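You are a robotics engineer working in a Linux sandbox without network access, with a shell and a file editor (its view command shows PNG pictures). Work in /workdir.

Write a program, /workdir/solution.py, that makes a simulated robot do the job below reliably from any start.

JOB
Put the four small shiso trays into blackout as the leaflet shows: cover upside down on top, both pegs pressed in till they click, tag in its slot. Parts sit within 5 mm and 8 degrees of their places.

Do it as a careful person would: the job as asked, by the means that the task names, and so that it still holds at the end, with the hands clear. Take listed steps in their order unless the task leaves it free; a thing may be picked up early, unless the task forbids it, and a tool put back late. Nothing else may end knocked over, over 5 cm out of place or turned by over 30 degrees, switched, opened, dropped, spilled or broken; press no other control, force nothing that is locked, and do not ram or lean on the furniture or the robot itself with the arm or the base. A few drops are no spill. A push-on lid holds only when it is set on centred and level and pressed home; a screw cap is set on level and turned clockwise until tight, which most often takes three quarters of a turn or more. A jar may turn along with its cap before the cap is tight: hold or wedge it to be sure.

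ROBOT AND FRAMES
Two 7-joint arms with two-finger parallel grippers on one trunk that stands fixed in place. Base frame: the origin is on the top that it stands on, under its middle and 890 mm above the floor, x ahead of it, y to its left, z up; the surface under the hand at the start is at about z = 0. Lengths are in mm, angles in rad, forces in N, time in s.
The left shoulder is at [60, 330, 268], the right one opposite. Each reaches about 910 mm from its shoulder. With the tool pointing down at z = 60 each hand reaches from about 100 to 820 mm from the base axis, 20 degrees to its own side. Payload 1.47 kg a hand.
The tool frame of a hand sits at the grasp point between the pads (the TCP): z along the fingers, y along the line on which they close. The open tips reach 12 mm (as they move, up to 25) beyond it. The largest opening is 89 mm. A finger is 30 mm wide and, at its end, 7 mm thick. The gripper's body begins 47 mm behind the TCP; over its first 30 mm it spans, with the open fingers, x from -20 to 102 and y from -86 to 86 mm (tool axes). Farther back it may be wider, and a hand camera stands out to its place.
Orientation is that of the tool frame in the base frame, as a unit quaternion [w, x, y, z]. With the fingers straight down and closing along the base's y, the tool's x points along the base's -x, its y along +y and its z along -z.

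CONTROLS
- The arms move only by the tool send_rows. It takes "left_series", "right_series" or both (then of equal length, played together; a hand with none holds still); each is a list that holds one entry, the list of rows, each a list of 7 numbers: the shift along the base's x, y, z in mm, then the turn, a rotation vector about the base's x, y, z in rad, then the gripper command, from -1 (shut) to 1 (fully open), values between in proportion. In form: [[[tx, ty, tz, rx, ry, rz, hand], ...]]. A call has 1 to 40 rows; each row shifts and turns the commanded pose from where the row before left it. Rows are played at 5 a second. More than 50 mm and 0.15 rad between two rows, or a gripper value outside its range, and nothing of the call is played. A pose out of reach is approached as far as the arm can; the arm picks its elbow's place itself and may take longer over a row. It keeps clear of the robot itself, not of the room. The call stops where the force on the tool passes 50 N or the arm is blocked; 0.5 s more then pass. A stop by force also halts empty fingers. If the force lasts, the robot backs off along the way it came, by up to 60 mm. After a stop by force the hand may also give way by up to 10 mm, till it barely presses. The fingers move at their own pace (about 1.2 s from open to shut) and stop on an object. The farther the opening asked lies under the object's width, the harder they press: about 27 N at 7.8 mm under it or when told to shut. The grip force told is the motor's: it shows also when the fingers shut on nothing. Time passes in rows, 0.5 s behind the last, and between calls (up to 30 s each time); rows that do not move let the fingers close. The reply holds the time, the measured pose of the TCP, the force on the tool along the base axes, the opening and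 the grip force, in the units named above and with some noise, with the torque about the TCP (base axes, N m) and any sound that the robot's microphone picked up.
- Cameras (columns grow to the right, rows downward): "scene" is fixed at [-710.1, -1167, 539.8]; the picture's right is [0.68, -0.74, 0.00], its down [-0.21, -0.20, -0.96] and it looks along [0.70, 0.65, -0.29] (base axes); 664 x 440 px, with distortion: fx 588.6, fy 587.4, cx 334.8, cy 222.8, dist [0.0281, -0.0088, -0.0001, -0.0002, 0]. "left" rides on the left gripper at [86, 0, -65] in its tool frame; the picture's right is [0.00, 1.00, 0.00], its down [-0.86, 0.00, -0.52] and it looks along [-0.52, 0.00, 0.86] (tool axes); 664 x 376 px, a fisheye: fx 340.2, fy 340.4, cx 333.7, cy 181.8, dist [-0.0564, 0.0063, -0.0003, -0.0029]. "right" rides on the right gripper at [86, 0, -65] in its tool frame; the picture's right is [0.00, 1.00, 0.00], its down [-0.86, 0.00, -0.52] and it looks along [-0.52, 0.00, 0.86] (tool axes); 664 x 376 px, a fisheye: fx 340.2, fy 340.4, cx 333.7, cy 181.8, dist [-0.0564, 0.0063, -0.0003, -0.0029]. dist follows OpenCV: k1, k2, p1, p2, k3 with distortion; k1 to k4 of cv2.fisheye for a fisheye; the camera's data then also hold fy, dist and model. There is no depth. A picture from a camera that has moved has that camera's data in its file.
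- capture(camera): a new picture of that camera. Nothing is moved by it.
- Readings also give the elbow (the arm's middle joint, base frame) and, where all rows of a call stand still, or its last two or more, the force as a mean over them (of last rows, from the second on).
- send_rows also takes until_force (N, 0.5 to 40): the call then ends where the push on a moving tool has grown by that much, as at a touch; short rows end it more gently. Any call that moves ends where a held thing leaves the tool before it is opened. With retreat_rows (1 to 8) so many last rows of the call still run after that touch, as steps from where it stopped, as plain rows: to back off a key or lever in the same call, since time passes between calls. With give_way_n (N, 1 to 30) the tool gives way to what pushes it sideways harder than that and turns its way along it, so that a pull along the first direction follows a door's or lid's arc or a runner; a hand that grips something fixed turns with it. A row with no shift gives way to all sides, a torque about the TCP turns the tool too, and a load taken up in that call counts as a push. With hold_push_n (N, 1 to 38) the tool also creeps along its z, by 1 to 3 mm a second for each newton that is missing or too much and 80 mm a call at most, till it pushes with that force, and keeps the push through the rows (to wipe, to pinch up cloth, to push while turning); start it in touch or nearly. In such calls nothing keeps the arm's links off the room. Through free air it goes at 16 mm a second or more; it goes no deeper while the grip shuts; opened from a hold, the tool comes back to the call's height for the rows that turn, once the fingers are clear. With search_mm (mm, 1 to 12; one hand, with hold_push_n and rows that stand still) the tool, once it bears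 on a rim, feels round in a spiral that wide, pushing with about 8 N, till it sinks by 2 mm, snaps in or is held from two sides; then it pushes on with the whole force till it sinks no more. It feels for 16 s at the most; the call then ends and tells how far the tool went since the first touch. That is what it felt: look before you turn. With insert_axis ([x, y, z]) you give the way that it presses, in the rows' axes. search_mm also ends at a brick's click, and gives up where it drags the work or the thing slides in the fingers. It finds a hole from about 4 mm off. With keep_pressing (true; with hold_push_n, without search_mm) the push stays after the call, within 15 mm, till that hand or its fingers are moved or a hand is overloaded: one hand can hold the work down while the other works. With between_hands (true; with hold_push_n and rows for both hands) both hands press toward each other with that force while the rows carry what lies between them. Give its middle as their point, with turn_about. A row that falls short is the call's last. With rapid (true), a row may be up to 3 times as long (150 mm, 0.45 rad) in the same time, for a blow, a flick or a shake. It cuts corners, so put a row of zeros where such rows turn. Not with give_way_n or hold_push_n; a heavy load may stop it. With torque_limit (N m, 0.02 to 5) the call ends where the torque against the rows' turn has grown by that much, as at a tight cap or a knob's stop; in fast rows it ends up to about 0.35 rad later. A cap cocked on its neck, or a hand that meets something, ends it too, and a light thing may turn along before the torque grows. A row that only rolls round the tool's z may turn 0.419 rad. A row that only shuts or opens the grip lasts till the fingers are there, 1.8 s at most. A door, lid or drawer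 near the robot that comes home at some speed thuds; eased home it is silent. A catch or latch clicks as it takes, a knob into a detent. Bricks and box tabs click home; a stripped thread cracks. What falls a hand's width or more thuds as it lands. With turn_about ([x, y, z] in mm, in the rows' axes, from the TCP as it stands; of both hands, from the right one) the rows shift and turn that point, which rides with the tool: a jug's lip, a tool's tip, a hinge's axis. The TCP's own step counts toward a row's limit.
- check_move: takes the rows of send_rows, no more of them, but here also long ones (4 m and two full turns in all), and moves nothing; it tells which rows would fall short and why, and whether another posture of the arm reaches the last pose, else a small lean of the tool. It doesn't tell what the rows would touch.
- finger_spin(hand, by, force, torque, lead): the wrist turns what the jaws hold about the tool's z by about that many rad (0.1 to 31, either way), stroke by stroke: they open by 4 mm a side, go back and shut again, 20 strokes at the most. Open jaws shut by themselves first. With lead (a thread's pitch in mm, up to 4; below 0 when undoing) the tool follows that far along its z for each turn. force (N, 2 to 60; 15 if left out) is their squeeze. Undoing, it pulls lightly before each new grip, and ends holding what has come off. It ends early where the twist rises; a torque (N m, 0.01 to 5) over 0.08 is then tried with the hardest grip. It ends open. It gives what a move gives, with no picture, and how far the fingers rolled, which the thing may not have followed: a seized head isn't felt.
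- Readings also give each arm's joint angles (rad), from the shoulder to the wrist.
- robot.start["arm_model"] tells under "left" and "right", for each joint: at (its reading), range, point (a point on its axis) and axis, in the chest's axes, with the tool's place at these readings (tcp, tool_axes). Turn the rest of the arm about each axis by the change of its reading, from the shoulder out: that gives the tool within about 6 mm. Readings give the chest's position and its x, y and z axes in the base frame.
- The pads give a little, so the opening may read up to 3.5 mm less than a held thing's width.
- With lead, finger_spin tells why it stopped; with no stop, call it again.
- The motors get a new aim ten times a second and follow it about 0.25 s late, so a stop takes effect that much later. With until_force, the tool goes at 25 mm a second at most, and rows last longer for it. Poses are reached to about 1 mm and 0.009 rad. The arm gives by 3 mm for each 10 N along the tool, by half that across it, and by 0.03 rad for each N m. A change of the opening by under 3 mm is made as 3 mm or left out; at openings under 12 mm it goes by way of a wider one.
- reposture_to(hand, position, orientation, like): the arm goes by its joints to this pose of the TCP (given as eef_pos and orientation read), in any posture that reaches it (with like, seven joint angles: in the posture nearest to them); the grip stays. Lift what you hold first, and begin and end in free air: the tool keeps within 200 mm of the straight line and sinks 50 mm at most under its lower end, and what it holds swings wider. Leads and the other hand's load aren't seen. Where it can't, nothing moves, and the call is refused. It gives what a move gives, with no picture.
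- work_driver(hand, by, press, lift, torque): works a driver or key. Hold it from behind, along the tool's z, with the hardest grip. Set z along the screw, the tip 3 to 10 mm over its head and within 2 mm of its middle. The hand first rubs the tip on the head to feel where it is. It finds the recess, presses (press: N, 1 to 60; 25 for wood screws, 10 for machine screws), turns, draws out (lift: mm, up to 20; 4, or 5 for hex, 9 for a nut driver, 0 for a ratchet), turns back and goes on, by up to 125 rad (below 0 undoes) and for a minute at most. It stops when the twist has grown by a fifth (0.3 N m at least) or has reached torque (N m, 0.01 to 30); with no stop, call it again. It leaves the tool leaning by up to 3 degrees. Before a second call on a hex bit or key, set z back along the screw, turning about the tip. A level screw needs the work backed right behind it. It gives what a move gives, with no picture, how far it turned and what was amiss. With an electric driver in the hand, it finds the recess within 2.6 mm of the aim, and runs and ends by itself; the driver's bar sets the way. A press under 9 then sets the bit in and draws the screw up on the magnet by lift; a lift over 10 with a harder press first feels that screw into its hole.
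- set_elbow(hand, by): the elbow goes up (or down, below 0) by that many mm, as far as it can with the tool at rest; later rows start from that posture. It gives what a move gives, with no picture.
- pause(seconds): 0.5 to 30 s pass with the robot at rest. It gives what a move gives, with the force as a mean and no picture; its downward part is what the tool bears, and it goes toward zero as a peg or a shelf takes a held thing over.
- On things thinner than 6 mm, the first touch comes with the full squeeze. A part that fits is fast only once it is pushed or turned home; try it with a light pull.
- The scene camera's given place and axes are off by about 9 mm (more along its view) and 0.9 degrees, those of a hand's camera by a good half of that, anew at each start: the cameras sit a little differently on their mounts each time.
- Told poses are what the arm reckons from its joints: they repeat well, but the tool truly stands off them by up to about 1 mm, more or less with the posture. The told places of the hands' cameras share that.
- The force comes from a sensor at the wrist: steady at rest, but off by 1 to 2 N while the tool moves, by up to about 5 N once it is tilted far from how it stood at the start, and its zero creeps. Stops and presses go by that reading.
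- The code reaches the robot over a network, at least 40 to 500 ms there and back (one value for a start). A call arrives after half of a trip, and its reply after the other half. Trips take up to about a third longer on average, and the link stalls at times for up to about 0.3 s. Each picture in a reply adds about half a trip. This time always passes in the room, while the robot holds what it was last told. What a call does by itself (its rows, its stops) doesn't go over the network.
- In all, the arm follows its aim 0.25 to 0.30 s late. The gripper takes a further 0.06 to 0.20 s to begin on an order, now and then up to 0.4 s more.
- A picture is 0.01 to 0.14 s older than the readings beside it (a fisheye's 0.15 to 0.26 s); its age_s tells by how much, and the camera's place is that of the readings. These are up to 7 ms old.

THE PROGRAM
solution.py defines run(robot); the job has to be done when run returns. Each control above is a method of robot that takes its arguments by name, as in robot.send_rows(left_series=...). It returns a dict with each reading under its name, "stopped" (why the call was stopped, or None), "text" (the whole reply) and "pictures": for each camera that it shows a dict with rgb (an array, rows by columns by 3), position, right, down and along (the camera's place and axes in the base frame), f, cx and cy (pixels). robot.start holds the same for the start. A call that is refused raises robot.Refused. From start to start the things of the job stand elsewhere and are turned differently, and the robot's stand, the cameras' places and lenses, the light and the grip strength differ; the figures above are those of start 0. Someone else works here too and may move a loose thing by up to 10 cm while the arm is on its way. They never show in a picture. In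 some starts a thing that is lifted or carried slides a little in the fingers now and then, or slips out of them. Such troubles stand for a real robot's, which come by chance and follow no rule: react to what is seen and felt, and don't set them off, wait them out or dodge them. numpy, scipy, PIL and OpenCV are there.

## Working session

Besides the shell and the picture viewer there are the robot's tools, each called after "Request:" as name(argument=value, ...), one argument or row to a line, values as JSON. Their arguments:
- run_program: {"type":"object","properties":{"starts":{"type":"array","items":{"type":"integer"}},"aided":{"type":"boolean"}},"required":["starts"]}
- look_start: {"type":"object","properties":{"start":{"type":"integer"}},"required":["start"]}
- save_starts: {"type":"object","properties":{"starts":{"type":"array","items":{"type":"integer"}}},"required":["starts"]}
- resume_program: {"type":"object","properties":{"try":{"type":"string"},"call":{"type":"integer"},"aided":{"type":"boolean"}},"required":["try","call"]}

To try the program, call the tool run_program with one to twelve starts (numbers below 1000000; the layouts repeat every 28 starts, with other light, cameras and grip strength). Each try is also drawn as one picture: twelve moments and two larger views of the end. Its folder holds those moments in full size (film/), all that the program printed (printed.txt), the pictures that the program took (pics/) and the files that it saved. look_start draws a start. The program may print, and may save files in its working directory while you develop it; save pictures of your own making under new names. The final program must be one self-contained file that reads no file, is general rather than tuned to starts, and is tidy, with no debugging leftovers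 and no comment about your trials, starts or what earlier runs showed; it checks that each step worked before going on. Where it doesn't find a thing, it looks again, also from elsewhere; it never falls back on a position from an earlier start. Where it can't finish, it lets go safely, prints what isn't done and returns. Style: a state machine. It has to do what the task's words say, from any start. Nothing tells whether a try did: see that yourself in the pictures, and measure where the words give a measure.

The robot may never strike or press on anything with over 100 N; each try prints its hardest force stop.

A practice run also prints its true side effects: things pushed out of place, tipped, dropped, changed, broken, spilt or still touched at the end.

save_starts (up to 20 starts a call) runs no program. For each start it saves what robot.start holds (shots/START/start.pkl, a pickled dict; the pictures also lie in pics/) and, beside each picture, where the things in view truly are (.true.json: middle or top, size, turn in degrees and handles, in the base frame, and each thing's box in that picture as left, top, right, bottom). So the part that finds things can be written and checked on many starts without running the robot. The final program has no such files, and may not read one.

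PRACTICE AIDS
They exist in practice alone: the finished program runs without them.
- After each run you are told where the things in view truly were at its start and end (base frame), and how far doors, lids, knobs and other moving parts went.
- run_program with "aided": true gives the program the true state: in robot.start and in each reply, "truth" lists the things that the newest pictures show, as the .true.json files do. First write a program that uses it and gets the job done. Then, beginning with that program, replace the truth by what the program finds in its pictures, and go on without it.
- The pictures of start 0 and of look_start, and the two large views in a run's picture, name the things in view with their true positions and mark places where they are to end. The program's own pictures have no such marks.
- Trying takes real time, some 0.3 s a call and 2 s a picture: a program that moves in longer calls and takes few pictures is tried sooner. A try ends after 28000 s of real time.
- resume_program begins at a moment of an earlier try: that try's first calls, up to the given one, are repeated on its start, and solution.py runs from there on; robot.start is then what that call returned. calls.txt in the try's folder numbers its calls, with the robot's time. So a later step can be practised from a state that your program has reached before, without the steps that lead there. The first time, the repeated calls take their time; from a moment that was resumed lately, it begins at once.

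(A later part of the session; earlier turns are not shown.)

Request:
run_program(
  starts=[118,119,120,121,122,123,124,125,126,127,128,129],
)

```text
start 118: the program ran to its end; ended at 817 s after 456 calls; force stops 0; side effects: none; picture: runs/058_start118/film.png
truly, at the start (base frame, mm): square watering tray middle [291.0, -102.0, 28.0], turned -165.0 degrees; small shiso tray middle [285.0, 295.0, 40.0], turned -91.0 degrees; small shiso tray middle [467.0, 177.0, 40.0], turned 1.0 degrees; small shiso tray middle [285.0, 155.0, 40.0], turned 91.0 degrees; small shiso tray middle [472.0, 336.0, 40.0], turned 60.0 degrees; square cover tray middle [320.0, -503.0, 28.0], turned -150.0 degrees; crop tag middle [187.0, 300.0, 37.0], turned -90.0 degrees; rim peg middle [187.0, 215.0, 29.0], turned -90.0 degrees; rim peg middle [178.0, 115.0, 17.0], turned 157.0 degrees; misting bottle trigger middle [269.0, 458.0, 184.0], turned to -0.0 degrees (shut 0.0, open 20.0); blackout leaflet middle [595.0, -100.0, 133.0], turned -90.0 degrees; misting bottle middle [239.0, 463.0, 114.0], turned 170.0 degrees; tray work board middle [325.0, -100.0, 17.0], turned -90.0 degrees
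truly, at the end (base frame, mm): square watering tray middle [291.0, -101.0, 28.0], turned -165.0 degrees; square cover tray middle [294.0, -110.0, 68.0], turned 16.0 degrees; crop tag middle [259.0, 17.0, 51.0], turned 15.0 degrees; rim peg middle [164.0, -146.0, 54.0], turned 100.0 degrees; rim peg middle [423.0, -74.0, 54.0], turned 50.0 degrees; misting bottle trigger middle [269.0, 458.0, 184.0], turned to -0.0 degrees (shut 0.0, open 20.0); misting bottle middle [239.0, 463.0, 114.0], turned 170.0 degrees
truly, parts that move: misting bottle trigger turns from 0 (shut) to 20 (open) degrees: -0 at the start, -0 to -0 on the way, -0 at the end
The blackout set is complete.

start 119: the program ran to its end; ended at 814 s after 503 calls; force stops 0; side effects: none; picture: runs/058_start119/film.png
truly, at the start (base frame, mm): square watering tray middle [261.0, 65.0, 28.0], turned -166.0 degrees; small shiso tray middle [290.0, 517.0, 40.0], turned -100.0 degrees; small shiso tray middle [417.0, 348.0, 40.0], turned -1.0 degrees; small shiso tray middle [279.0, 351.0, 40.0], turned 90.0 degrees; small shiso tray middle [474.0, 543.0, 40.0], turned -31.0 degrees; square cover tray middle [287.0, -300.0, 28.0], turned -97.0 degrees; crop tag middle [184.0, 498.0, 37.0], turned -91.0 degrees; rim peg middle [182.0, 413.0, 29.0], turned -91.0 degrees; rim peg middle [192.0, 254.0, 17.0], turned 109.0 degrees; misting bottle trigger middle [269.0, 658.0, 184.0], turned to -0.0 degrees (shut 0.0, open 20.0); blackout leaflet middle [595.0, 100.0, 133.0], turned -90.0 degrees; misting bottle middle [239.0, 663.0, 114.0], turned 170.0 degrees; tray work board middle [313.0, 95.0, 17.0], turned -91.0 degrees
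truly, at the end (base frame, mm): square watering tray middle [262.0, 65.0, 28.0], turned -167.0 degrees; square cover tray middle [263.0, 56.0, 68.0], turned -167.0 degrees; crop tag middle [234.0, 184.0, 51.0], turned 13.0 degrees; rim peg middle [133.0, 26.0, 55.0], turned 100.0 degrees; rim peg middle [394.0, 87.0, 55.0], turned 23.0 degrees; misting bottle trigger middle [269.0, 658.0, 184.0], turned to -0.0 degrees (shut 0.0, open 20.0); misting bottle middle [239.0, 663.0, 114.0], turned 170.0 degrees
truly, parts that move: misting bottle trigger turns from 0 (shut) to 20 (open) degrees: -0 at the start, -0 to -0 on the way, -0 at the end
seat_pot: stopped in row 5 (left hand): the held thing left the tool; the commanded pose is now the measured o
seat_pot: stopped in row 5 (left hand): the held thing left the tool; the commanded pose is now the measured o
seat_pot: stopped in row 5 (left hand): the held thing left the tool; the commanded pose is now the measured o
The blackout set is complete.

start 120: the program ran to its end; ended at 873 s after 515 calls; force stops 0; side effects: none; picture: runs/058_start120/film.png
truly, at the start (base frame, mm): square watering tray middle [324.0, -214.0, 28.0], turned -90.0 degrees; small shiso tray middle [314.0, 197.0, 40.0], turned -88.0 degrees; small shiso tray middle [415.0, 21.0, 40.0], turned 0.0 degrees; small shiso tray middle [277.0, 21.0, 40.0], turned 91.0 degrees; small shiso tray middle [467.0, 221.0, 40.0], turned 92.0 degrees; square cover tray middle [318.0, -603.0, 28.0], turned -75.0 degrees; crop tag middle [179.0, 166.0, 37.0], turned -90.0 degrees; rim peg middle [208.0, 42.0, 17.0], turned -177.0 degrees; rim peg middle [191.0, -12.0, 17.0], turned -62.0 degrees; misting bottle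 trigger middle [269.0, 358.0, 184.0], turned to -0.0 degrees (shut 0.0, open 20.0); misting bottle middle [239.0, 363.0, 114.0], turned 170.0 degrees; tray work board middle [318.0, -234.0, 17.0], turned -90.0 degrees; blackout leaflet middle [597.0, -290.0, 133.0], turned -89.0 degrees
truly, at the end (base frame, mm): square watering tray middle [325.0, -214.0, 28.0], turned -90.0 degrees; square cover tray middle [334.0, -214.0, 68.0], turned 90.0 degrees; crop tag middle [202.0, -214.0, 51.0], turned -90.0 degrees; rim peg middle [334.0, -80.0, 54.0], turned 119.0 degrees; rim peg middle [334.0, -348.0, 54.0], turned -100.0 degrees
truly, parts that move: misting bottle trigger turns from 0 (shut) to 20 (open) degrees: -0 at the start, -0 to -0 on the way, -0 at the end
seat_pot: stopped in row 6 (left hand): the held thing left the tool; the commanded pose is now the measured o
The blackout set is complete.

start 121: the program ran to its end; ended at 731 s after 453 calls; force stops 0; side effects: none; picture: runs/058_start121/film.png
truly, at the start (base frame, mm): square watering tray middle [331.0, -180.0, 28.0], turned -90.0 degrees; small shiso tray middle [285.0, 195.0, 40.0], turned -91.0 degrees; small shiso tray middle [423.0, 55.0, 40.0], turned 0.0 degrees; small shiso tray middle [285.0, 55.0, 40.0], turned 91.0 degrees; small shiso tray middle [545.0, 220.0, 32.0], turned 85.0 degrees; square cover tray middle [259.0, -502.0, 28.0], turned -179.0 degrees; crop tag middle [187.0, 200.0, 37.0], turned -90.0 degrees; rim peg middle [187.0, 55.0, 29.0], turned 15.0 degrees; rim peg middle [170.0, -84.0, 17.0], turned -179.0 degrees; misting bottle trigger middle [269.0, 358.0, 184.0], turned to -0.0 degrees (shut 0.0, open 20.0); blackout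 leaflet middle [595.0, -200.0, 133.0], turned -90.0 degrees; tray work board middle [325.0, -200.0, 17.0], turned -90.0 degrees; misting bottle middle [239.0, 363.0, 114.0], turned 170.0 degrees
truly, at the end (base frame, mm): square watering tray middle [331.0, -180.0, 28.0], turned -90.0 degrees; square cover tray middle [340.0, -180.0, 68.0], turned -90.0 degrees; crop tag middle [209.0, -180.0, 51.0], turned 91.0 degrees; rim peg middle [340.0, -314.0, 54.0], turned -108.0 degrees; rim peg middle [340.0, -46.0, 54.0], turned 98.0 degrees
truly, parts that move: misting bottle trigger turns from 0 (shut) to 20 (open) degrees: -0 at the start, -0 to -0 on the way, -0 at the end
The blackout set is complete.

start 122: the program ran to its end; ended at 802 s after 495 calls; force stops 0; side effects: none; picture: runs/058_start122/film.png
truly, at the start (base frame, mm): square watering tray middle [331.0, -180.0, 28.0], turned -90.0 degrees; small shiso tray middle [285.0, 195.0, 40.0], turned -91.0 degrees; small shiso tray middle [423.0, 55.0, 40.0], turned 0.0 degrees; small shiso tray middle [262.0, 68.0, 40.0], turned 176.0 degrees; small shiso tray middle [427.0, 268.0, 39.0], turned -85.0 degrees; square cover tray middle [379.0, -572.0, 28.0], turned 179.0 degrees; crop tag middle [187.0, 200.0, 37.0], turned -90.0 degrees; rim peg middle [176.0, 2.0, 17.0], turned 95.0 degrees; rim peg middle [171.0, -142.0, 17.0], turned -128.0 degrees; misting bottle trigger middle [269.0, 358.0, 184.0], turned to -0.0 degrees (shut 0.0, open 20.0); blackout leaflet middle [595.0, -200.0, 133.0], turned -90.0 degrees; tray work board middle [325.0, -200.0, 17.0], turned -90.0 degrees; misting bottle middle [239.0, 363.0, 114.0], turned 170.0 degrees
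truly, at the end (base frame, mm): square watering tray middle [332.0, -179.0, 28.0], turned -90.0 degrees; small shiso tray middle [396.0, -125.0, 46.0], turned -90.0 degrees; small shiso tray middle [287.0, -126.0, 46.0], turned -2.0 degrees; small shiso tray middle [395.0, -234.0, 46.0], turned 180.0 degrees; small shiso tray middle [287.0, -234.0, 47.0], turned -90.0 degrees; square cover tray middle [341.0, -179.0, 68.0], turned 90.0 degrees; crop tag middle [210.0, -178.0, 51.0], turned 89.0 degrees; rim peg middle [342.0, -45.0, 55.0], turned 95.0 degrees; rim peg middle [340.0, -313.0, 54.0], turned -82.0 degrees
truly, parts that move: misting bottle trigger turns from 0 (shut) to 20 (open) degrees: -0 at the start, -0 to -0 on the way, -0 at the end
seat_pot: something is not where it was
lay_cover: stopped in row 40 (right hand): the held thing left the tool; the commanded pose is now the measure
The blackout set is complete.

start 123: the program ran to its end; ended at 797 s after 436 calls; force stops 0; side effects: none; picture: runs/058_start123/film.png
truly, at the start (base frame, mm): square watering tray middle [331.0, -180.0, 28.0], turned -90.0 degrees; small shiso tray middle [285.0, 195.0, 40.0], turned -91.0 degrees; small shiso tray middle [423.0, 55.0, 40.0], turned 0.0 degrees; small shiso tray middle [285.0, 55.0, 40.0], turned 91.0 degrees; small shiso tray middle [422.0, 270.0, 38.0], turned 14.0 degrees; square cover tray middle [298.0, -580.0, 28.0], turned -70.0 degrees; crop tag middle [187.0, 200.0, 37.0], turned -90.0 degrees; rim peg middle [187.0, 115.0, 29.0], turned -90.0 degrees; rim peg middle [187.0, 55.0, 29.0], turned -90.0 degrees; misting bottle trigger middle [269.0, 358.0, 184.0], turned to -0.0 degrees (shut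 0.0, open 20.0); tray work board middle [325.0, -200.0, 17.0], turned -90.0 degrees; blackout leaflet middle [604.0, -219.0, 133.0], turned -90.0 degrees; misting bottle middle [239.0, 363.0, 114.0], turned 170.0 degrees
truly, at the end (base frame, mm): square watering tray middle [332.0, -179.0, 28.0], turned -90.0 degrees; square cover tray middle [341.0, -179.0, 68.0], turned 90.0 degrees; crop tag middle [210.0, -180.0, 51.0], turned 91.0 degrees; rim peg middle [340.0, -45.0, 54.0], turned -84.0 degrees; rim peg middle [341.0, -313.0, 54.0], turned -152.0 degrees
truly, parts that move: misting bottle trigger turns from 0 (shut) to 20 (open) degrees: -0 at the start, -0 to -0 on the way, -0 at the end
seat_pot: the fingers missed purple, 0 mm apart
The blackout set is complete.

start 124: the program ran to its end; ended at 764 s after 450 calls; force stops 0; side effects: none; picture: runs/058_start124/film.png
truly, at the start (base frame, mm): square watering tray middle [246.0, -119.0, 28.0], turned -175.0 degrees; small shiso tray middle [281.0, 271.0, 40.0], turned -92.0 degrees; small shiso tray middle [416.0, 128.0, 40.0], turned -1.0 degrees; small shiso tray middle [278.0, 131.0, 40.0], turned 90.0 degrees; small shiso tray middle [476.0, 282.0, 40.0], turned 121.0 degrees; square cover tray middle [290.0, -515.0, 28.0], turned 70.0 degrees; crop tag middle [184.0, 278.0, 37.0], turned -91.0 degrees; rim peg middle [182.0, 193.0, 29.0], turned -91.0 degrees; rim peg middle [189.0, 83.0, 17.0], turned 155.0 degrees; misting bottle trigger middle [269.0, 458.0, 184.0], turned to -0.0 degrees (shut 0.0, open 20.0); misting bottle middle [239.0, 463.0, 114.0], turned 170.0 degrees; blackout leaflet middle [602.0, -87.0, 133.0], turned -91.0 degrees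; tray work board middle [312.0, -125.0, 17.0], turned -91.0 degrees
truly, at the end (base frame, mm): square watering tray middle [246.0, -119.0, 28.0], turned -175.0 degrees; square cover tray middle [247.0, -128.0, 68.0], turned 5.0 degrees; rim peg middle [114.0, -140.0, 54.0], turned 6.0 degrees; rim peg middle [381.0, -116.0, 54.0], turned 37.0 degrees; misting bottle middle [239.0, 463.0, 114.0], turned 170.0 degrees
truly, parts that move: misting bottle trigger turns from 0 (shut) to 20 (open) degrees: -0 at the start, -0 to -0 on the way, -0 at the end
The blackout set is complete.

start 125: the program ran to its end; ended at 1039 s after 586 calls; force stops 0; side effects: none; picture: runs/058_start125/film.png
truly, at the start (base frame, mm): square watering tray middle [292.0, -189.0, 28.0], turned 9.0 degrees; small shiso tray middle [285.0, 195.0, 40.0], turned -91.0 degrees; small shiso tray middle [423.0, 55.0, 40.0], turned 0.0 degrees; small shiso tray middle [285.0, 55.0, 40.0], turned 91.0 degrees; small shiso tray middle [475.0, 245.0, 40.0], turned -166.0 degrees; square cover tray middle [342.0, -604.0, 28.0], turned 15.0 degrees; crop tag middle [187.0, 200.0, 37.0], turned -90.0 degrees; rim peg middle [187.0, 115.0, 29.0], turned -90.0 degrees; rim peg middle [186.0, -4.0, 17.0], turned -171.0 degrees; blackout leaflet middle [595.0, -200.0, 133.0], turned -90.0 degrees; misting bottle trigger middle [269.0, 358.0, 184.0], turned to -0.0 degrees (shut 0.0, open 20.0); tray work board middle [325.0, -200.0, 17.0], turned -90.0 degrees; misting bottle middle [239.0, 363.0, 114.0], turned 170.0 degrees
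truly, at the end (base frame, mm): square watering tray middle [292.0, -188.0, 28.0], turned 9.0 degrees; square cover tray middle [290.0, -180.0, 68.0], turned -171.0 degrees; crop tag middle [311.0, -310.0, 51.0], turned -171.0 degrees; rim peg middle [158.0, -200.0, 54.0], turned 143.0 degrees; rim peg middle [423.0, -159.0, 54.0], turned 109.0 degrees
truly, parts that move: misting bottle trigger turns from 0 (shut) to 20 (open) degrees: -0 at the start, -0 to -0 on the way, -0 at the end
The blackout set is complete.

start 126: the program ran to its end; ended at 684 s after 430 calls; force stops 0; side effects: none; picture: runs/058_start126/film.png
truly, at the start (base frame, mm): square watering tray middle [331.0, -130.0, 28.0], turned -90.0 degrees; small shiso tray middle [285.0, 245.0, 40.0], turned -91.0 degrees; small shiso tray middle [423.0, 105.0, 40.0], turned 0.0 degrees; small shiso tray middle [285.0, 105.0, 40.0], turned 91.0 degrees; small shiso tray middle [459.0, 340.0, 37.0], turned -133.0 degrees; square cover tray middle [345.0, -541.0, 28.0], turned 157.0 degrees; crop tag middle [187.0, 250.0, 37.0], turned -90.0 degrees; rim peg middle [187.0, 165.0, 29.0], turned -90.0 degrees; rim peg middle [204.0, 77.0, 17.0], turned 98.0 degrees; misting bottle trigger middle [269.0, 408.0, 184.0], turned to -0.0 degrees (shut 0.0, open 20.0); misting bottle middle [239.0, 413.0, 114.0], turned 170.0 degrees; blackout leaflet middle [595.0, -150.0, 133.0], turned -90.0 degrees; tray work board middle [325.0, -150.0, 17.0], turned -90.0 degrees
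truly, at the end (base frame, mm): square watering tray middle [332.0, -130.0, 28.0], turned -90.0 degrees; square cover tray middle [342.0, -130.0, 68.0], turned 90.0 degrees; crop tag middle [210.0, -129.0, 51.0], turned -90.0 degrees; rim peg middle [341.0, -264.0, 54.0], turned -150.0 degrees; rim peg middle [341.0, 4.0, 54.0], turned 81.0 degrees; misting bottle middle [239.0, 413.0, 114.0], turned 170.0 degrees
truly, parts that move: misting bottle trigger turns from 0 (shut) to 20 (open) degrees: -0 at the start, -0 to -0 on the way, -0 at the end
The blackout set is complete.

start 127: the program ran to its end; ended at 1073 s after 564 calls; force stops 0; side effects: none; picture: runs/058_start127/film.png
truly, at the start (base frame, mm): square watering tray middle [326.0, -174.0, 28.0], turned -90.0 degrees; small shiso tray middle [283.0, 201.0, 40.0], turned -91.0 degrees; small shiso tray middle [420.0, 60.0, 40.0], turned 0.0 degrees; small shiso tray middle [282.0, 61.0, 40.0], turned 91.0 degrees; small shiso tray middle [414.0, 223.0, 40.0], turned 96.0 degrees; square cover tray middle [293.0, -509.0, 28.0], turned -161.0 degrees; crop tag middle [185.0, 207.0, 37.0], turned -90.0 degrees; rim peg middle [185.0, 122.0, 29.0], turned -90.0 degrees; rim peg middle [173.0, -81.0, 17.0], turned -147.0 degrees; blackout leaflet middle [595.0, -200.0, 133.0], turned -90.0 degrees; misting bottle trigger middle [269.0, 358.0, 184.0], turned to -0.0 degrees (shut 0.0, open 20.0); tray work board middle [320.0, -194.0, 17.0], turned -90.0 degrees; misting bottle middle [239.0, 363.0, 114.0], turned 170.0 degrees
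truly, at the end (base frame, mm): square watering tray middle [326.0, -174.0, 28.0], turned -90.0 degrees; square cover tray middle [335.0, -174.0, 68.0], turned 90.0 degrees; crop tag middle [205.0, -174.0, 51.0], turned -90.0 degrees; rim peg middle [334.0, -308.0, 54.0], turned 175.0 degrees; rim peg middle [336.0, -40.0, 54.0], turned 77.0 degrees
truly, parts that move: misting bottle trigger turns from 0 (shut) to 20 (open) degrees: -0 at the start, -0 to -0 on the way, -0 at the end
seat_pot: stopped in row 4 (right hand): the held thing left the tool; the commanded pose is now the measured 
seat_pot: stopped in row 6 (right hand): the held thing left the tool; the commanded pose is now the measured 
insert_tag: stopped (right hand): the held thing left the tool; the commanded pose is now the measured one
shift_part: stopped in row 6 (right hand): the held thing left the tool; the commanded pose is now the measure
The blackout set is complete.

start 128: the program ran to its end; ended at 820 s after 430 calls; force stops 0; side effects: none; picture: runs/058_start128/film.png
truly, at the start (base frame, mm): square watering tray middle [307.0, -137.0, 28.0], turned 100.0 degrees; small shiso tray middle [282.0, 239.0, 40.0], turned -92.0 degrees; small shiso tray middle [419.0, 98.0, 40.0], turned -1.0 degrees; small shiso tray middle [281.0, 99.0, 40.0], turned 90.0 degrees; small shiso tray middle [419.0, 221.0, 40.0], turned -89.0 degrees; square cover tray middle [287.0, -501.0, 28.0], turned -110.0 degrees; crop tag middle [184.0, 245.0, 37.0], turned -91.0 degrees; rim peg middle [183.0, 160.0, 29.0], turned -91.0 degrees; rim peg middle [183.0, 100.0, 29.0], turned -91.0 degrees; misting bottle trigger middle [269.0, 408.0, 184.0], turned to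 -0.0 degrees (shut 0.0, open 20.0); misting bottle middle [239.0, 413.0, 114.0], turned 170.0 degrees; blackout leaflet middle [599.0, -135.0, 133.0], turned -90.0 degrees; tray work board middle [318.0, -156.0, 17.0], turned -91.0 degrees
truly, at the end (base frame, mm): square watering tray middle [307.0, -137.0, 28.0], turned 101.0 degrees; square cover tray middle [298.0, -138.0, 68.0], turned 101.0 degrees; crop tag middle [427.0, -114.0, 51.0], turned -80.0 degrees; rim peg middle [323.0, -270.0, 54.0], turned -85.0 degrees; rim peg middle [274.0, -7.0, 54.0], turned -81.0 degrees; misting bottle trigger middle [269.0, 408.0, 184.0], turned to -0.0 degrees (shut 0.0, open 20.0); misting bottle middle [239.0, 413.0, 114.0], turned 170.0 degrees
truly, parts that move: misting bottle trigger turns from 0 (shut) to 20 (open) degrees: -0 at the start, -0 to -0 on the way, -0 at the end
seat_pot: stopped in row 6 (right hand): the held thing left the tool; the commanded pose is now the measured 
seat_pot: something is not where it was
The blackout set is complete.

start 129: the program ran to its end; ended at 2828 s after 1695 calls; force stops 0; side effects: none; picture: runs/058_start129/film.png
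truly, at the start (base frame, mm): square watering tray middle [286.0, 259.0, 28.0], turned 1.0 degrees; small shiso tray middle [282.0, 624.0, 40.0], turned -92.0 degrees; small shiso tray middle [416.0, 480.0, 40.0], turned -1.0 degrees; small shiso tray middle [278.0, 484.0, 40.0], turned 90.0 degrees; small shiso tray middle [440.0, 721.0, 36.0], turned 10.0 degrees; square cover tray middle [244.0, -68.0, 28.0], turned -6.0 degrees; crop tag middle [184.0, 631.0, 37.0], turned -91.0 degrees; rim peg middle [172.0, 584.0, 17.0], turned -125.0 degrees; rim peg middle [118.0, 475.0, 9.0], turned -114.0 degrees; misting bottle trigger middle [269.0, 758.0, 184.0], turned to -0.0 degrees (shut 0.0, open 20.0); misting bottle middle [239.0, 763.0, 114.0], turned 170.0 degrees; blackout leaflet middle [597.0, 260.0, 133.0], turned -89.0 degrees; tray work board middle [312.0, 228.0, 17.0], turned -91.0 degrees
truly, at the end (base frame, mm): square watering tray middle [289.0, 260.0, 28.0], turned 1.0 degrees; small shiso tray middle [234.0, 321.0, 46.0], turned -89.0 degrees; small shiso tray middle [344.0, 322.0, 46.0], turned 91.0 degrees; square cover tray middle [293.0, 243.0, 70.0], turned -168.0 degrees; crop tag middle [184.0, 632.0, 37.0], turned -92.0 degrees; rim peg middle [155.0, 268.0, 62.0], turned -125.0 degrees; rim peg middle [423.0, 271.0, 57.0], turned -130.0 degrees; misting bottle middle [239.0, 763.0, 114.0], turned 170.0 degrees; tray work board middle [312.0, 228.0, 17.0], turned -91.0 degrees
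truly, parts that move: misting bottle trigger turns from 0 (shut) to 20 (open) degrees: -0 at the start, -0 to -0 on the way, -0 at the end
seat_pot: the fingers missed blue, 0 mm apart
seat_pot: stopped in row 5 (left hand): the held thing left the tool; the commanded pose is now the measured o
seat_pot: stopped in row 5 (left hand): the held thing left the tool; the commanded pose is now the measured o
lay_cover: stopped in row 35 (right hand): the held thing left the tool; the commanded pose is now the measure
Not done: peg 2, tag
```

```bash
cd /workdir; grep -vE "GLIDE" runs/058_start129/log.txt | awk '/== lay_cover/{f=1} f' | cut -c1-210 | head -120
```

```text
== lay_cover cover 479.6
   plan right 2.6 tilt 55 args [1.0, 0.52, 3.14, 0.96, 0.0, 8.0, -1.0, 0.0, 0.17, 0.0, 100.0]
   see 35  cover [242.6, -67.9, 48.0] yaw 84 tilt 0 moved 1.0
      send_rows right 6 509.8 [386.3, -82.4, 84.5] F [-0.7, 0.1, 0.5] w 39.9 []
      send_rows right 5 513.5 [386.3, -82.1, 59.8] F [-0.7, 0.1, 0.4] w 39.9 []
      send_rows right  523.4 [205.2, -64.6, 325.5] F [-0.8, 0.1, 0.4] w 0.0 ['stopped in row 35 (right hand): the held thing left the tool; the commanded pose is now the measured one']
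lay_cover: stopped in row 35 (right hand): the held thing left the tool; the commanded pose is now the measured one
== recover cover 523.4
== find_again cover 527.2
   plan right 0.6 tilt 25 args [2.36, 0.0]
   plan right 0.5 tilt 20 args [0.09, 0.79]
   plan right 1.2 tilt 5 args [2.6, 0.52]
   found 38 True 0.8 427 cover [429.3, -108.4, 48.0] yaw -105 tilt 0
== lay_cover cover 560.5
== shift_cover cover 560.5
   plan right 1.5 tilt 0 args [18.0, 0.0, 3.14, 1.0, 170.0]
   see 39  cover [429.3, -108.4, 48.0] yaw -105 tilt 0 moved 0.0
      send_rows right 6 585.6 [561.7, -145.1, 84.6] F [-0.9, 0.0, 0.3] w 39.9 []
      send_rows right 5 590.5 [561.8, -145.4, 58.8] F [-0.4, 0.0, 0.5] w 39.9 []
      send_rows right 4 603.0 [379.1, -170.4, 59.1] F [-0.5, 0.2, 1.4] w 25.5 ['stopped in row 10 (right hand): TOUCH']
   plan right 0.2 tilt 25 args [5.5, 0.0]
   see 40  cover [285.4, -70.3, 48.0] yaw -137 tilt 0 moved 1.3
== lay_cover cover 616.1
   plan right 2.5 tilt 55 args [1.0, 0.52, 0.0, 0.96, 0.0, 8.0, -1.0, 0.0, 0.17, 0.0, 100.0]
   see 41  cover [285.1, -71.2, 48.9] yaw -137 tilt 0 moved 1.3
      send_rows right 6 637.9 [383.9, -176.9, 86.4] F [-0.4, 0.0, 0.7] w 39.9 []
      send_rows right 5 642.9 [384.2, -176.8, 61.1] F [-0.9, -0.5, 0.5] w 39.9 []
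== gauge_hang cover 659.7
      send_rows right 3 663.1 [410.8, 269.0, 340.6] F [-0.6, -0.6, -0.7] w 25.9 ['stopped in row 13 (right hand): TOUCH']
    hang 4.0
      send_rows right 4 673.4 [152.4, 217.4, 80.7] F [1.2, 0.2, -0.6] w 25.9 ['stopped in row 3 (right hand): TOUCH']
   plan right 0.2 tilt 25 args [0.0, 0.0]
   see 42  cover [287.4, 253.2, 50.6] yaw -76 tilt 179 moved 14.8
   plan right 0.2 tilt 25 args [5.5, 0.87]
   see 43  tray [285.3, 266.5, 48.0] yaw -89 tilt 0 moved 1.7
   see 43  cover [286.9, 253.4, 50.6] yaw -75 tilt 179 moved 0.5
   plan left 0.3 tilt 25 args [3.93, 0.0]
   see 44  tray [285.8, 268.1, 48.0] yaw -89 tilt 0 moved 1.7
   see 44  cover [287.2, 254.0, 50.6] yaw -75 tilt 179 moved 0.7
== place_peg peg 1 710.3
== shift_part peg 1 710.3
   plan left 1.9 tilt 25 args [[22.15, 0.0, 9.71], 0.0]
   see 45  peg 1 [117.4, 476.4, 9.0] yaw -24 tilt 90 moved 1.2
      send_rows left 6 736.8 [126.9, 472.8, 55.4] F [-0.6, 0.2, 0.1] w 26.2 []
      send_rows left 5 741.7 [126.4, 472.0, 31.0] F [-0.6, 0.2, 0.0] w 26.2 []
   plan left 0.8 tilt 25 args [[22.15, 0.0, 9.71], 0.0]
      send_rows left 3 760.2 [265.3, -11.2, 39.9] F [-0.6, 0.1, 0.7] w 17.1 ['stopped in row 8 (left hand): TOUCH']
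   see 46  peg 1 [255.9, -10.2, 17.0] yaw -1 tilt 90 moved 0.1
== place_peg peg 1 765.2
== peg_to_tray peg 1 765.2
   plan left 1.2 tilt 45 args [[21.21, 0.0, 20.19], 0.0]
   see 47  peg 1 [256.1, -10.1, 17.0] yaw 2 tilt 90 moved 0.2
      send_rows left 6 780.9 [276.3, -10.6, 62.9] F [-0.6, 0.0, 0.3] w 25.9 []
      send_rows left 5 784.5 [276.3, -10.6, 38.4] F [-0.9, -0.1, 0.1] w 25.9 []
   plan left 1.7 tilt 45 args [[21.21, 0.0, 20.19], 1.05]
   see 48  tray [286.8, 268.0, 48.0] yaw -89 tilt 0 moved 1.1
   see 48  cover [288.1, 253.7, 50.6] yaw -76 tilt 179 moved 0.9
   see 48  peg 1 [417.8, 267.1, 129.5] yaw 62 tilt 2 moved 4.5
== seek peg 1 799.9 [429.58 308.39  93.81]
      send_rows left 3 805.5 [429.7, 308.1, 96.1] F [-0.8, 0.1, 0.1] w 17.5 []
      send_rows left 5 810.5 [429.9, 308.3, 91.8] F [-0.4, 0.4, 1.3] w 17.5 ['stopped in row 7 (left hand): TOUCH']
      send_rows left 5 815.3 [432.3, 308.4, 91.8] F [-0.2, 0.2, 2.2] w 17.5 ['stopped in row 6 (left hand): TOUCH']
      send_rows left 5 821.8 [430.9, 310.5, 91.7] F [-0.1, 0.5, 2.3] w 17.5 ['stopped in row 7 (left hand): TOUCH']
      send_rows left 5 826.6 [428.2, 311.4, 91.8] F [-0.6, 0.1, 1.2] w 17.5 ['stopped in row 6 (left hand): TOUCH']
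      send_rows left 5 831.4 [427.2, 308.6, 91.9] F [-0.6, -0.1, 1.1] w 17.5 ['stopped in row 6 (left hand): TOUCH']
      send_rows left 5 836.7 [428.5, 306.5, 85.8] F [-0.9, -0.3, 0.2] w 17.1 []
== seek peg 1 838.8 [431.87 290.98  84.85]
      send_rows left 5 842.6 [431.6, 290.0, 78.8] F [-1.0, -0.5, 0.7] w 17.5 ['stopped in row 7 (left hand): TOUCH']
   see 49  tray [287.0, 268.4, 48.0] yaw -89 tilt 0 moved 0.4
   see 49  cover [288.6, 245.9, 48.3] yaw -80 tilt 180 moved 8.2
   see 49  peg 1 [421.4, 270.8, 60.2] yaw -0 tilt 1 moved 2.9
== press_peg peg 1 847.5
   plan left 0.2 tilt 0 args [0.52, 0.0, 3.14]
      send_rows left 3 863.7 [421.6, 270.8, 103.4] F [-0.5, -0.5, 0.9] w 0.0 ['stopped in row 10 (left hand): TOUCH']
      send_rows left  866.7 [421.9, 269.9, 102.5] F [-1.3, -0.4, 5.1] w 0.0 []
      send_rows left  868.2 [422.1, 270.5, 101.9] F [-1.7, -1.0, 7.5] w 0.0 []
      send_rows left  869.7 [421.6, 270.8, 101.0] F [-1.7, -1.4, 9.5] w 0.0 []
      send_rows left  871.1 [421.1, 270.4, 97.4] F [-1.0, -1.9, 7.0] w 0.0 ['heard: snap']
   see 50  tray [286.7, 267.5, 48.0] yaw -89 tilt 0 moved 1.0
   see 50  cover [287.9, 247.3, 48.3] yaw -80 tilt 180 moved 1.7
   see 50  peg 1 [420.8, 270.4, 55.9] yaw 1 tilt 0 moved 1.9
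== place_peg peg 2 877.4
== shift_part peg 2 877.4
   plan left 1.7 tilt 12 args [[20.74, 0.79, 6.3], 0.0]
   see 51  peg 2 [171.5, 584.2, 17.0] yaw -31 tilt 90 moved 1.2
      send_rows left 6 909.2 [175.9, 579.8, 62.2] F [-0.1, 0.0, -0.1] w 38.1 []
      send_rows left 5 914.1 [175.8, 580.3, 37.7] F [-0.1, -0.1, 0.1] w 38.1 []
      send_rows left  916.2 [177.9, 580.9, 37.8] F [6.2, 0.2, 0.1] w 25.2 []
      send_rows left  918.4 [173.1, 574.7, 100.4] F [0.6, -3.4, -18.5] w 25.2 []
   plan left 0.7 tilt 12 args [[20.74, 0.79, 6.3], 0.0]
      send_rows left 3 927.1 [355.8, 526.5, 40.3] F [-0.4, -0.1, 0.0] w 24.1 ['stopped in row 7 (left hand): TOUCH']
   see 52  peg 2 [348.5, 526.5, 17.0] yaw -25 tilt 90 moved 1.4
== place_peg peg 2 932.0
== peg_to_rack peg 2 932.0
   plan left 1.8 tilt 45 args [[21.21, 0.0, 20.19], 0.0]
   see 53  peg 2 [348.1, 526.7, 17.0] yaw -23 tilt 90 moved 0.4
      send_rows left 6 957.4 [367.6, 521.1, 63.4] F [-0.2, -0.3, 0.2] w 25.5 []
      send_rows left 5 962.4 [367.8, 522.0, 37.9] F [-0.1, -0.3, 0.2] w 25.5 []
   plan left 1.2 tilt 45 args [[21.21, 0.0, 20.19], 0.0]
   see 54  board [312.7, 227.6, 8.0] yaw -1 tilt 0 moved 1.0
   see 54  peg 2 [182.9, 546.8, 102.3] yaw -1 tilt 3 moved 0.8
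== seek peg 2 974.3 [202.71 546.3   67.65]
      send_rows left 3 978.6 [203.1, 545.9, 69.2] F [-0.4, -0.2, 0.2] w 17.5 []
      send_rows left 5 984.7 [202.4, 546.7, 55.3] F [-0.3, -0.2, 0.5] w 17.5 ['stopped in row 12 (left hand): TOUCH']
   see 55  peg 2 [182.2, 545.4, 29.0] yaw -1 tilt 0 moved 5.6
== place_peg peg 2 989.7
== peg_to_tray peg 2 989.7
   plan left 2.2 tilt 45 args [[12.19, 0.0, 30.91], 0.52]
   see 56  peg 2 [183.5, 546.1, 29.0] yaw 2 tilt 0 moved 1.4
      send_rows left 6 1001.0 [194.1, 552.4, 84.6] F [-0.6, -0.3, 0.1] w 25.9 []
      send_rows left 5 1005.9 [193.8, 552.5, 60.7] F [-0.4, -0.3, 0.0] w 25.9 []
   plan left 2.2 tilt 45 args [[12.19, 0.0, 30.91], 1.4]
   see 57  tray [288.0, 267.4, 48.0] yaw -89 tilt 0 moved 1.3
   see 57  cover [295.7, 260.6, 48.0] yaw -80 tilt 180 moved 15.4
   see 57  peg 2 [151.4, 264.2, 128.9] yaw -129 tilt 2 moved 2.0
== seek peg 2 1020.4 [162.5  227.1  101.41]
      send_rows left 3 1026.4 [162.6, 227.2, 103.4] F [-0.4, -0.2, 0.1] w 17.5 []
      send_rows left 5 1031.2 [162.1, 227.3, 96.4] F [-0.5, -0.1, -0.2] w 17.5 []
== seek peg 2 1033.6 [152.9  253.37  95.42]
      send_rows left 5 1038.6 [153.0, 253.8, 91.9] F [1.5, -2.5, 0.1] w 17.5 ['stopped in row 7 (left hand): TOUCH']
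```

View /workdir/runs/058_start129/film.png

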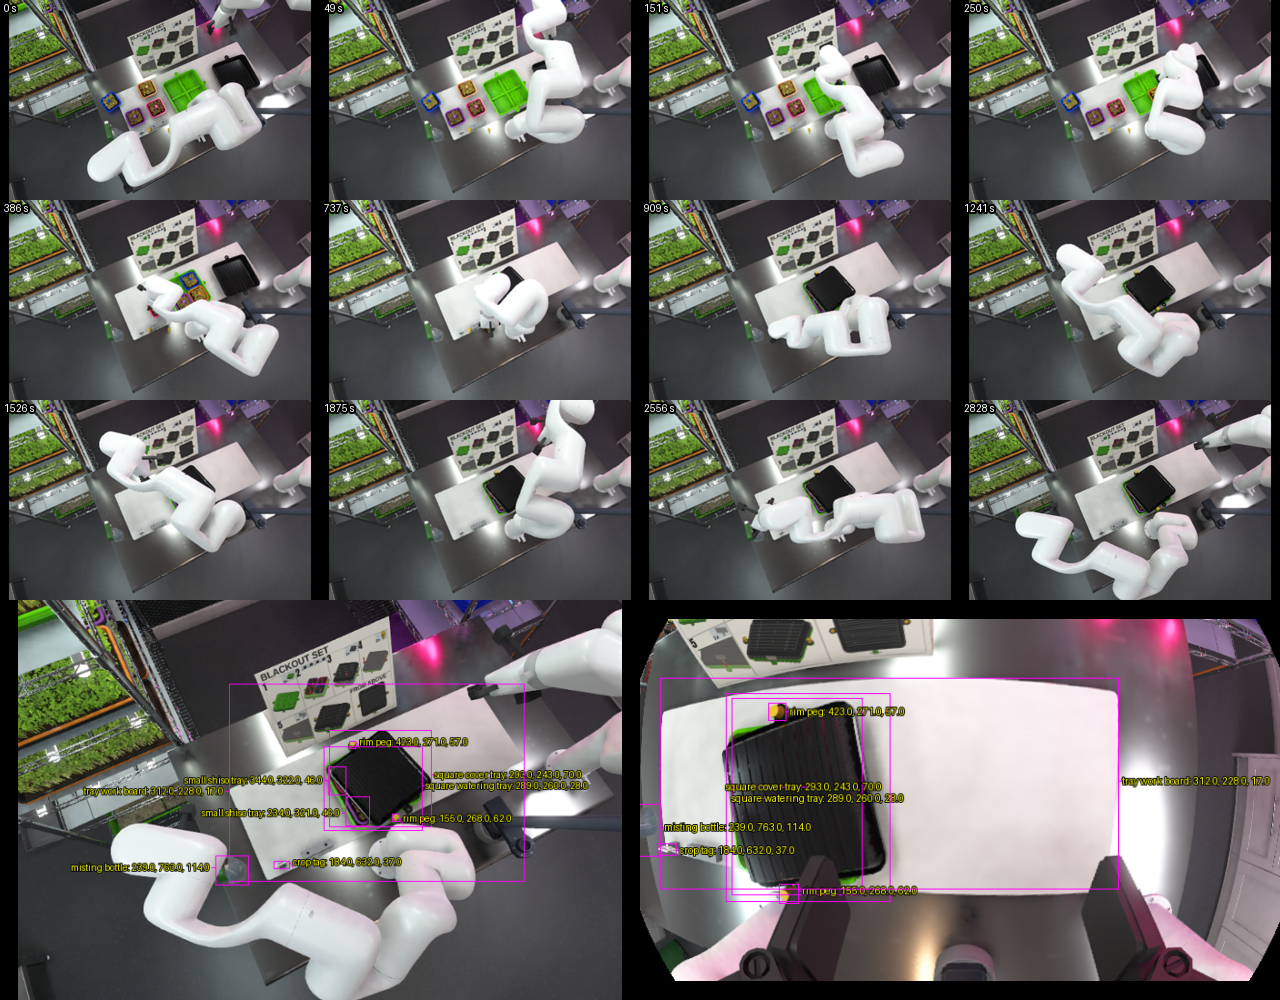

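```bash
cd /workdir; grep -vE "GLIDE" runs/058_start124/log.txt | tail -24 | cut -c1-200
```

```text
   see 42  peg 1 [380.8, -116.3, 53.8] yaw 5 tilt 0 moved 0.4
== place_tag tag 697.5
== insert_tag tag 697.5
   plan right 0.9 tilt 20 args [[0.0, 4.36, 65.85], 3.14]
   see 43  board [312.6, -125.2, 8.0] yaw -1 tilt 0 moved 0.1
   see 43  tag [183.5, 277.8, 12.0] yaw -1 tilt 0 moved 0.2
      send_rows right 6 721.0 [183.8, 273.4, 102.3] F [-0.4, -0.2, -0.1] w 14.4 []
      send_rows right 5 724.5 [182.8, 273.6, 77.6] F [-0.2, 0.2, -0.1] w 14.4 []
   plan right 1.0 tilt 20 args [[0.0, 4.36, 65.85], 0.0]
   see 44  tray [246.8, -127.9, 48.0] yaw 95 tilt 0 moved 1.0
   see 44  board [312.1, -124.8, 8.0] yaw -1 tilt 0 moved 0.7
   see 44  tag [235.6, 2.2, 90.6] yaw -85 tilt 0 moved 0.0
== seek tag 735.1 [231.04   2.25 113.83]
      send_rows right 3 739.0 [231.4, 2.2, 115.4] F [-0.1, -0.2, -0.4] w 2.8 []
      send_rows right 5 743.3 [230.9, 2.2, 91.2] F [-0.4, -0.1, -0.2] w 2.8 ['stopped in row 18 (right hand): TOUCH']
   see 45  tray [247.1, -127.9, 48.0] yaw 95 tilt 0 moved 0.3
   see 45  tag [235.4, 2.6, 25.5] yaw 95 tilt 0 moved 0.1
== check_all all 747.8
   plan right 0.2 tilt 25 args [5.5, 0.87]
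   see 46  tray [247.3, -128.9, 48.0] yaw 95 tilt 0 moved 1.0
   see 46  cover [247.1, -128.6, 48.0] yaw -85 tilt 180 moved 0.5
   see 46  peg 1 [380.4, -116.3, 53.8] yaw 5 tilt 0 moved 0.4
   see 46  peg 2 [113.5, -140.4, 54.8] yaw -175 tilt 0 moved 0.0
The blackout set is complete.
```

```bash
cd /workdir; grep -vE "GLIDE" runs/058_start129/log.txt | awk '/== seek peg 2 1033/{f=1} f' | cut -c1-170 | head -90; cat runs/058_start129/printed.txt | tail -5
```

```text
== seek peg 2 1033.6 [152.9  253.37  95.42]
      send_rows left 5 1038.6 [153.0, 253.8, 91.9] F [1.5, -2.5, 0.1] w 17.5 ['stopped in row 7 (left hand): TOUCH']
      send_rows left  1041.5 [153.6, 254.4, 97.0] F [-6.0, 1.9, 3.5] w 17.5 []
      send_rows left  1042.9 [155.4, 253.4, 97.1] F [-5.5, 1.7, 2.7] w 17.5 []
      send_rows left 5 1044.4 [155.4, 253.3, 96.6] F [-3.9, 0.4, 1.2] w 17.5 ['stopped in row 3 (left hand): TOUCH']
      send_rows left  1045.8 [155.3, 253.4, 96.7] F [-6.1, 0.7, 1.8] w 17.5 []
      send_rows left 5 1050.8 [154.5, 255.5, 91.7] F [1.0, -2.8, 0.5] w 17.5 ['stopped in row 7 (left hand): TOUCH']
      send_rows left 5 1055.8 [152.4, 255.8, 91.9] F [-0.2, -0.2, 0.6] w 17.5 ['stopped in row 6 (left hand): TOUCH']
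      send_rows left 5 1061.5 [150.2, 252.6, 95.5] F [-0.4, -0.3, 0.4] w 17.5 ['stopped in row 3 (left hand): TOUCH']
      send_rows left 5 1065.8 [151.9, 251.5, 95.2] F [-0.3, -0.4, 0.5] w 17.5 ['stopped in row 3 (left hand): TOUCH']
      send_rows left 5 1071.7 [153.5, 250.6, 95.3] F [-0.1, -0.4, 0.5] w 17.5 ['stopped in row 4 (left hand): TOUCH']
      send_rows left 5 1078.0 [154.5, 255.0, 91.6] F [-0.8, 0.3, 0.9] w 17.5 ['stopped in row 6 (left hand): TOUCH']
   see 58  tray [288.5, 267.5, 48.0] yaw -90 tilt 0 moved 0.6
   see 58  cover [290.9, 250.7, 49.4] yaw -81 tilt 180 moved 11.1
   see 58  peg 2 [155.1, 265.8, 61.8] yaw -129 tilt 1 moved 0.7
== press_peg peg 2 1082.8
== place_peg peg 2 1082.8
== peg_to_tray peg 2 1082.8
   plan left 2.3 tilt 45 args [[12.19, 0.0, 30.91], 0.52]
   see 59  peg 2 [154.7, 265.8, 61.9] yaw -129 tilt 1 moved 0.4
      send_rows left 6 1093.8 [153.5, 253.0, 117.2] F [-0.2, -0.4, -0.1] w 25.9 []
      send_rows left 5 1098.8 [153.5, 253.3, 93.2] F [-0.8, -0.5, 0.1] w 25.9 []
   plan left 1.8 tilt 45 args [[12.19, 0.0, 30.91], 1.4]
   see 60  tray [288.0, 267.4, 48.0] yaw -90 tilt 0 moved 0.6
   see 60  cover [289.5, 251.3, 49.4] yaw -81 tilt 180 moved 1.5
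   see 60  peg 2 [154.5, 268.1, 126.3] yaw -130 tilt 2 moved 1.1
== seek peg 2 1105.3 [155.75 218.4  104.87]
      send_rows left 3 1110.8 [156.1, 218.1, 107.3] F [-0.5, -0.3, 0.1] w 17.5 []
      send_rows left 5 1113.6 [155.6, 217.6, 105.4] F [-0.5, -0.7, 0.8] w 17.5 ['stopped in row 3 (left hand): TOUCH']
      send_rows left 5 1119.5 [158.4, 218.1, 105.3] F [-0.5, -0.4, 1.4] w 17.5 ['stopped in row 4 (left hand): TOUCH']
      send_rows left 5 1125.3 [156.9, 219.7, 105.1] F [-0.5, -0.2, 1.2] w 17.5 ['stopped in row 4 (left hand): TOUCH']
      send_rows left 5 1131.9 [154.4, 220.6, 99.4] F [-0.3, -0.3, 0.4] w 17.5 []
== seek peg 2 1134.8 [152.12 255.57  97.91]
      send_rows left 5 1139.6 [152.4, 255.7, 96.2] F [0.1, -0.4, -1.8] w 17.5 ['stopped in row 5 (left hand): TOUCH']
      send_rows left 5 1145.8 [154.1, 255.9, 96.9] F [-0.6, -0.1, 1.3] w 17.5 ['stopped in row 5 (left hand): TOUCH']
      send_rows left 5 1151.5 [153.2, 257.5, 99.1] F [-0.4, -0.5, 0.1] w 17.5 ['stopped in row 3 (left hand): TOUCH']
      send_rows left 5 1158.1 [151.8, 257.0, 93.4] F [0.3, -0.4, 0.4] w 17.5 ['stopped in row 7 (left hand): TOUCH']
   see 61  tray [288.4, 267.4, 48.0] yaw -90 tilt 0 moved 0.4
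   see 61  cover [290.3, 250.9, 49.4] yaw -82 tilt 180 moved 1.0
   see 61  peg 2 [153.5, 269.2, 61.3] yaw -130 tilt 2 moved 0.2
== press_peg peg 2 1162.9
== place_peg peg 2 1162.9
== peg_to_tray peg 2 1162.9
   plan left 3.0 tilt 45 args [[12.19, 0.0, 30.91], 0.52]
   see 62  peg 2 [153.3, 269.1, 61.3] yaw -130 tilt 3 moved 0.2
      send_rows left 6 1175.3 [149.5, 257.2, 116.9] F [-0.3, -0.1, 0.3] w 25.9 []
      send_rows left 5 1180.5 [149.6, 257.4, 91.8] F [-0.2, 0.1, 0.2] w 25.9 []
   plan left 1.8 tilt 45 args [[12.19, 0.0, 30.91], 1.4]
   see 63  tray [288.0, 267.3, 48.0] yaw -90 tilt 0 moved 0.4
   see 63  cover [289.1, 251.4, 49.4] yaw -81 tilt 180 moved 1.3
   see 63  peg 2 [153.3, 266.1, 128.2] yaw -130 tilt 3 moved 1.4
== seek peg 2 1188.8 [155.63 218.53 102.38]
      send_rows left 3 1195.0 [155.3, 218.7, 104.1] F [-0.1, 0.0, 0.1] w 17.5 []
      send_rows left 5 1197.3 [155.3, 218.8, 96.8] F [-0.1, 0.2, 0.2] w 17.5 []
== seek peg 2 1200.1 [152.98 254.65  95.42]
      send_rows left 5 1205.2 [152.7, 254.9, 91.2] F [0.0, 0.3, 0.9] w 17.5 ['stopped in row 7 (left hand): TOUCH']
   see 64  tray [288.0, 267.3, 48.0] yaw -90 tilt 0 moved 0.0
   see 64 MISSED orange [233.3, 212.4, 14.0] yaw -90 tilt 0 moved 0.0
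   see 64 MISSED purple [233.1, 322.0, 14.0] yaw -90 tilt 0 moved 0.0
   see 64  cover [408.4, 316.1, 11.3] yaw -87 tilt 176 moved 141.0
   see 64  peg 2 [153.8, 267.2, 61.8] yaw -130 tilt 1 moved 0.2
== find_again orange 1210.0
   plan right 0.3 tilt 25 args [1.57, 0.0]
   plan left 0.3 tilt 20 args [0.09, 0.79]
   plan right 0.9 tilt 5 args [3.3, 0.52]
   plan left 0.3 tilt 20 args [5.11, 0.79]
   plan left 0.5 tilt 20 args [7.63, 0.79]
   plan left 0.3 tilt 20 args [10.84, 0.79]
   plan left 0.9 tilt 25 args [4.71, 0.0]
   plan left 0.3 tilt 25 args [4.71, 0.0]
   plan left 0.7 tilt 25 args [2.44, 0.0]
   plan left 0.6 tilt 25 args [4.36, 0.0]
   plan left 0.4 tilt 25 args [-0.7, 0.0]
   plan right 0.4 tilt 25 args [-1.57, 0.0]
   plan right 0.2 tilt 25 args [-1.92, 0.0]
   plan right 0.7 tilt 25 args [-0.7, 0.0]
   plan right 0.4 tilt 25 args [-1.57, 0.0]
   plan right 0.6 tilt 25 args [2.44, 0.0]
   found 80 False 0.17 260 orange
== find_again orange 1411.6
   plan right 0.2 tilt 25 args [2.36, 0.0]
   plan left 0.3 tilt 20 args [0.52, 0.79]
   plan right 0.3 tilt 20 args [3.74, 0.79]
   plan left 0.2 tilt 20 args [5.55, 0.79]
   plan right 1.1 tilt 5 args [8.06, 0.52]
   plan left 0.3 tilt 20 args [11.27, 0.79]
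   plan left 0.4 tilt 25 args [5.93, 0.0]
   plan left 0.2 tilt 25 args [5.59, 0.0]
   plan left 0.2 tilt 25 args [4.36, 0.0]
   plan left 0.6 tilt 25 args [5.24, 0.0]
seat_pot: the fingers missed blue, 0 mm apart
seat_pot: stopped in row 5 (left hand): the held thing left the tool; the commanded pose is now the measured o
seat_pot: stopped in row 5 (left hand): the held thing left the tool; the commanded pose is now the measured o
lay_cover: stopped in row 35 (right hand): the held thing left the tool; the commanded pose is now the measure
Not done: peg 2, tag
```

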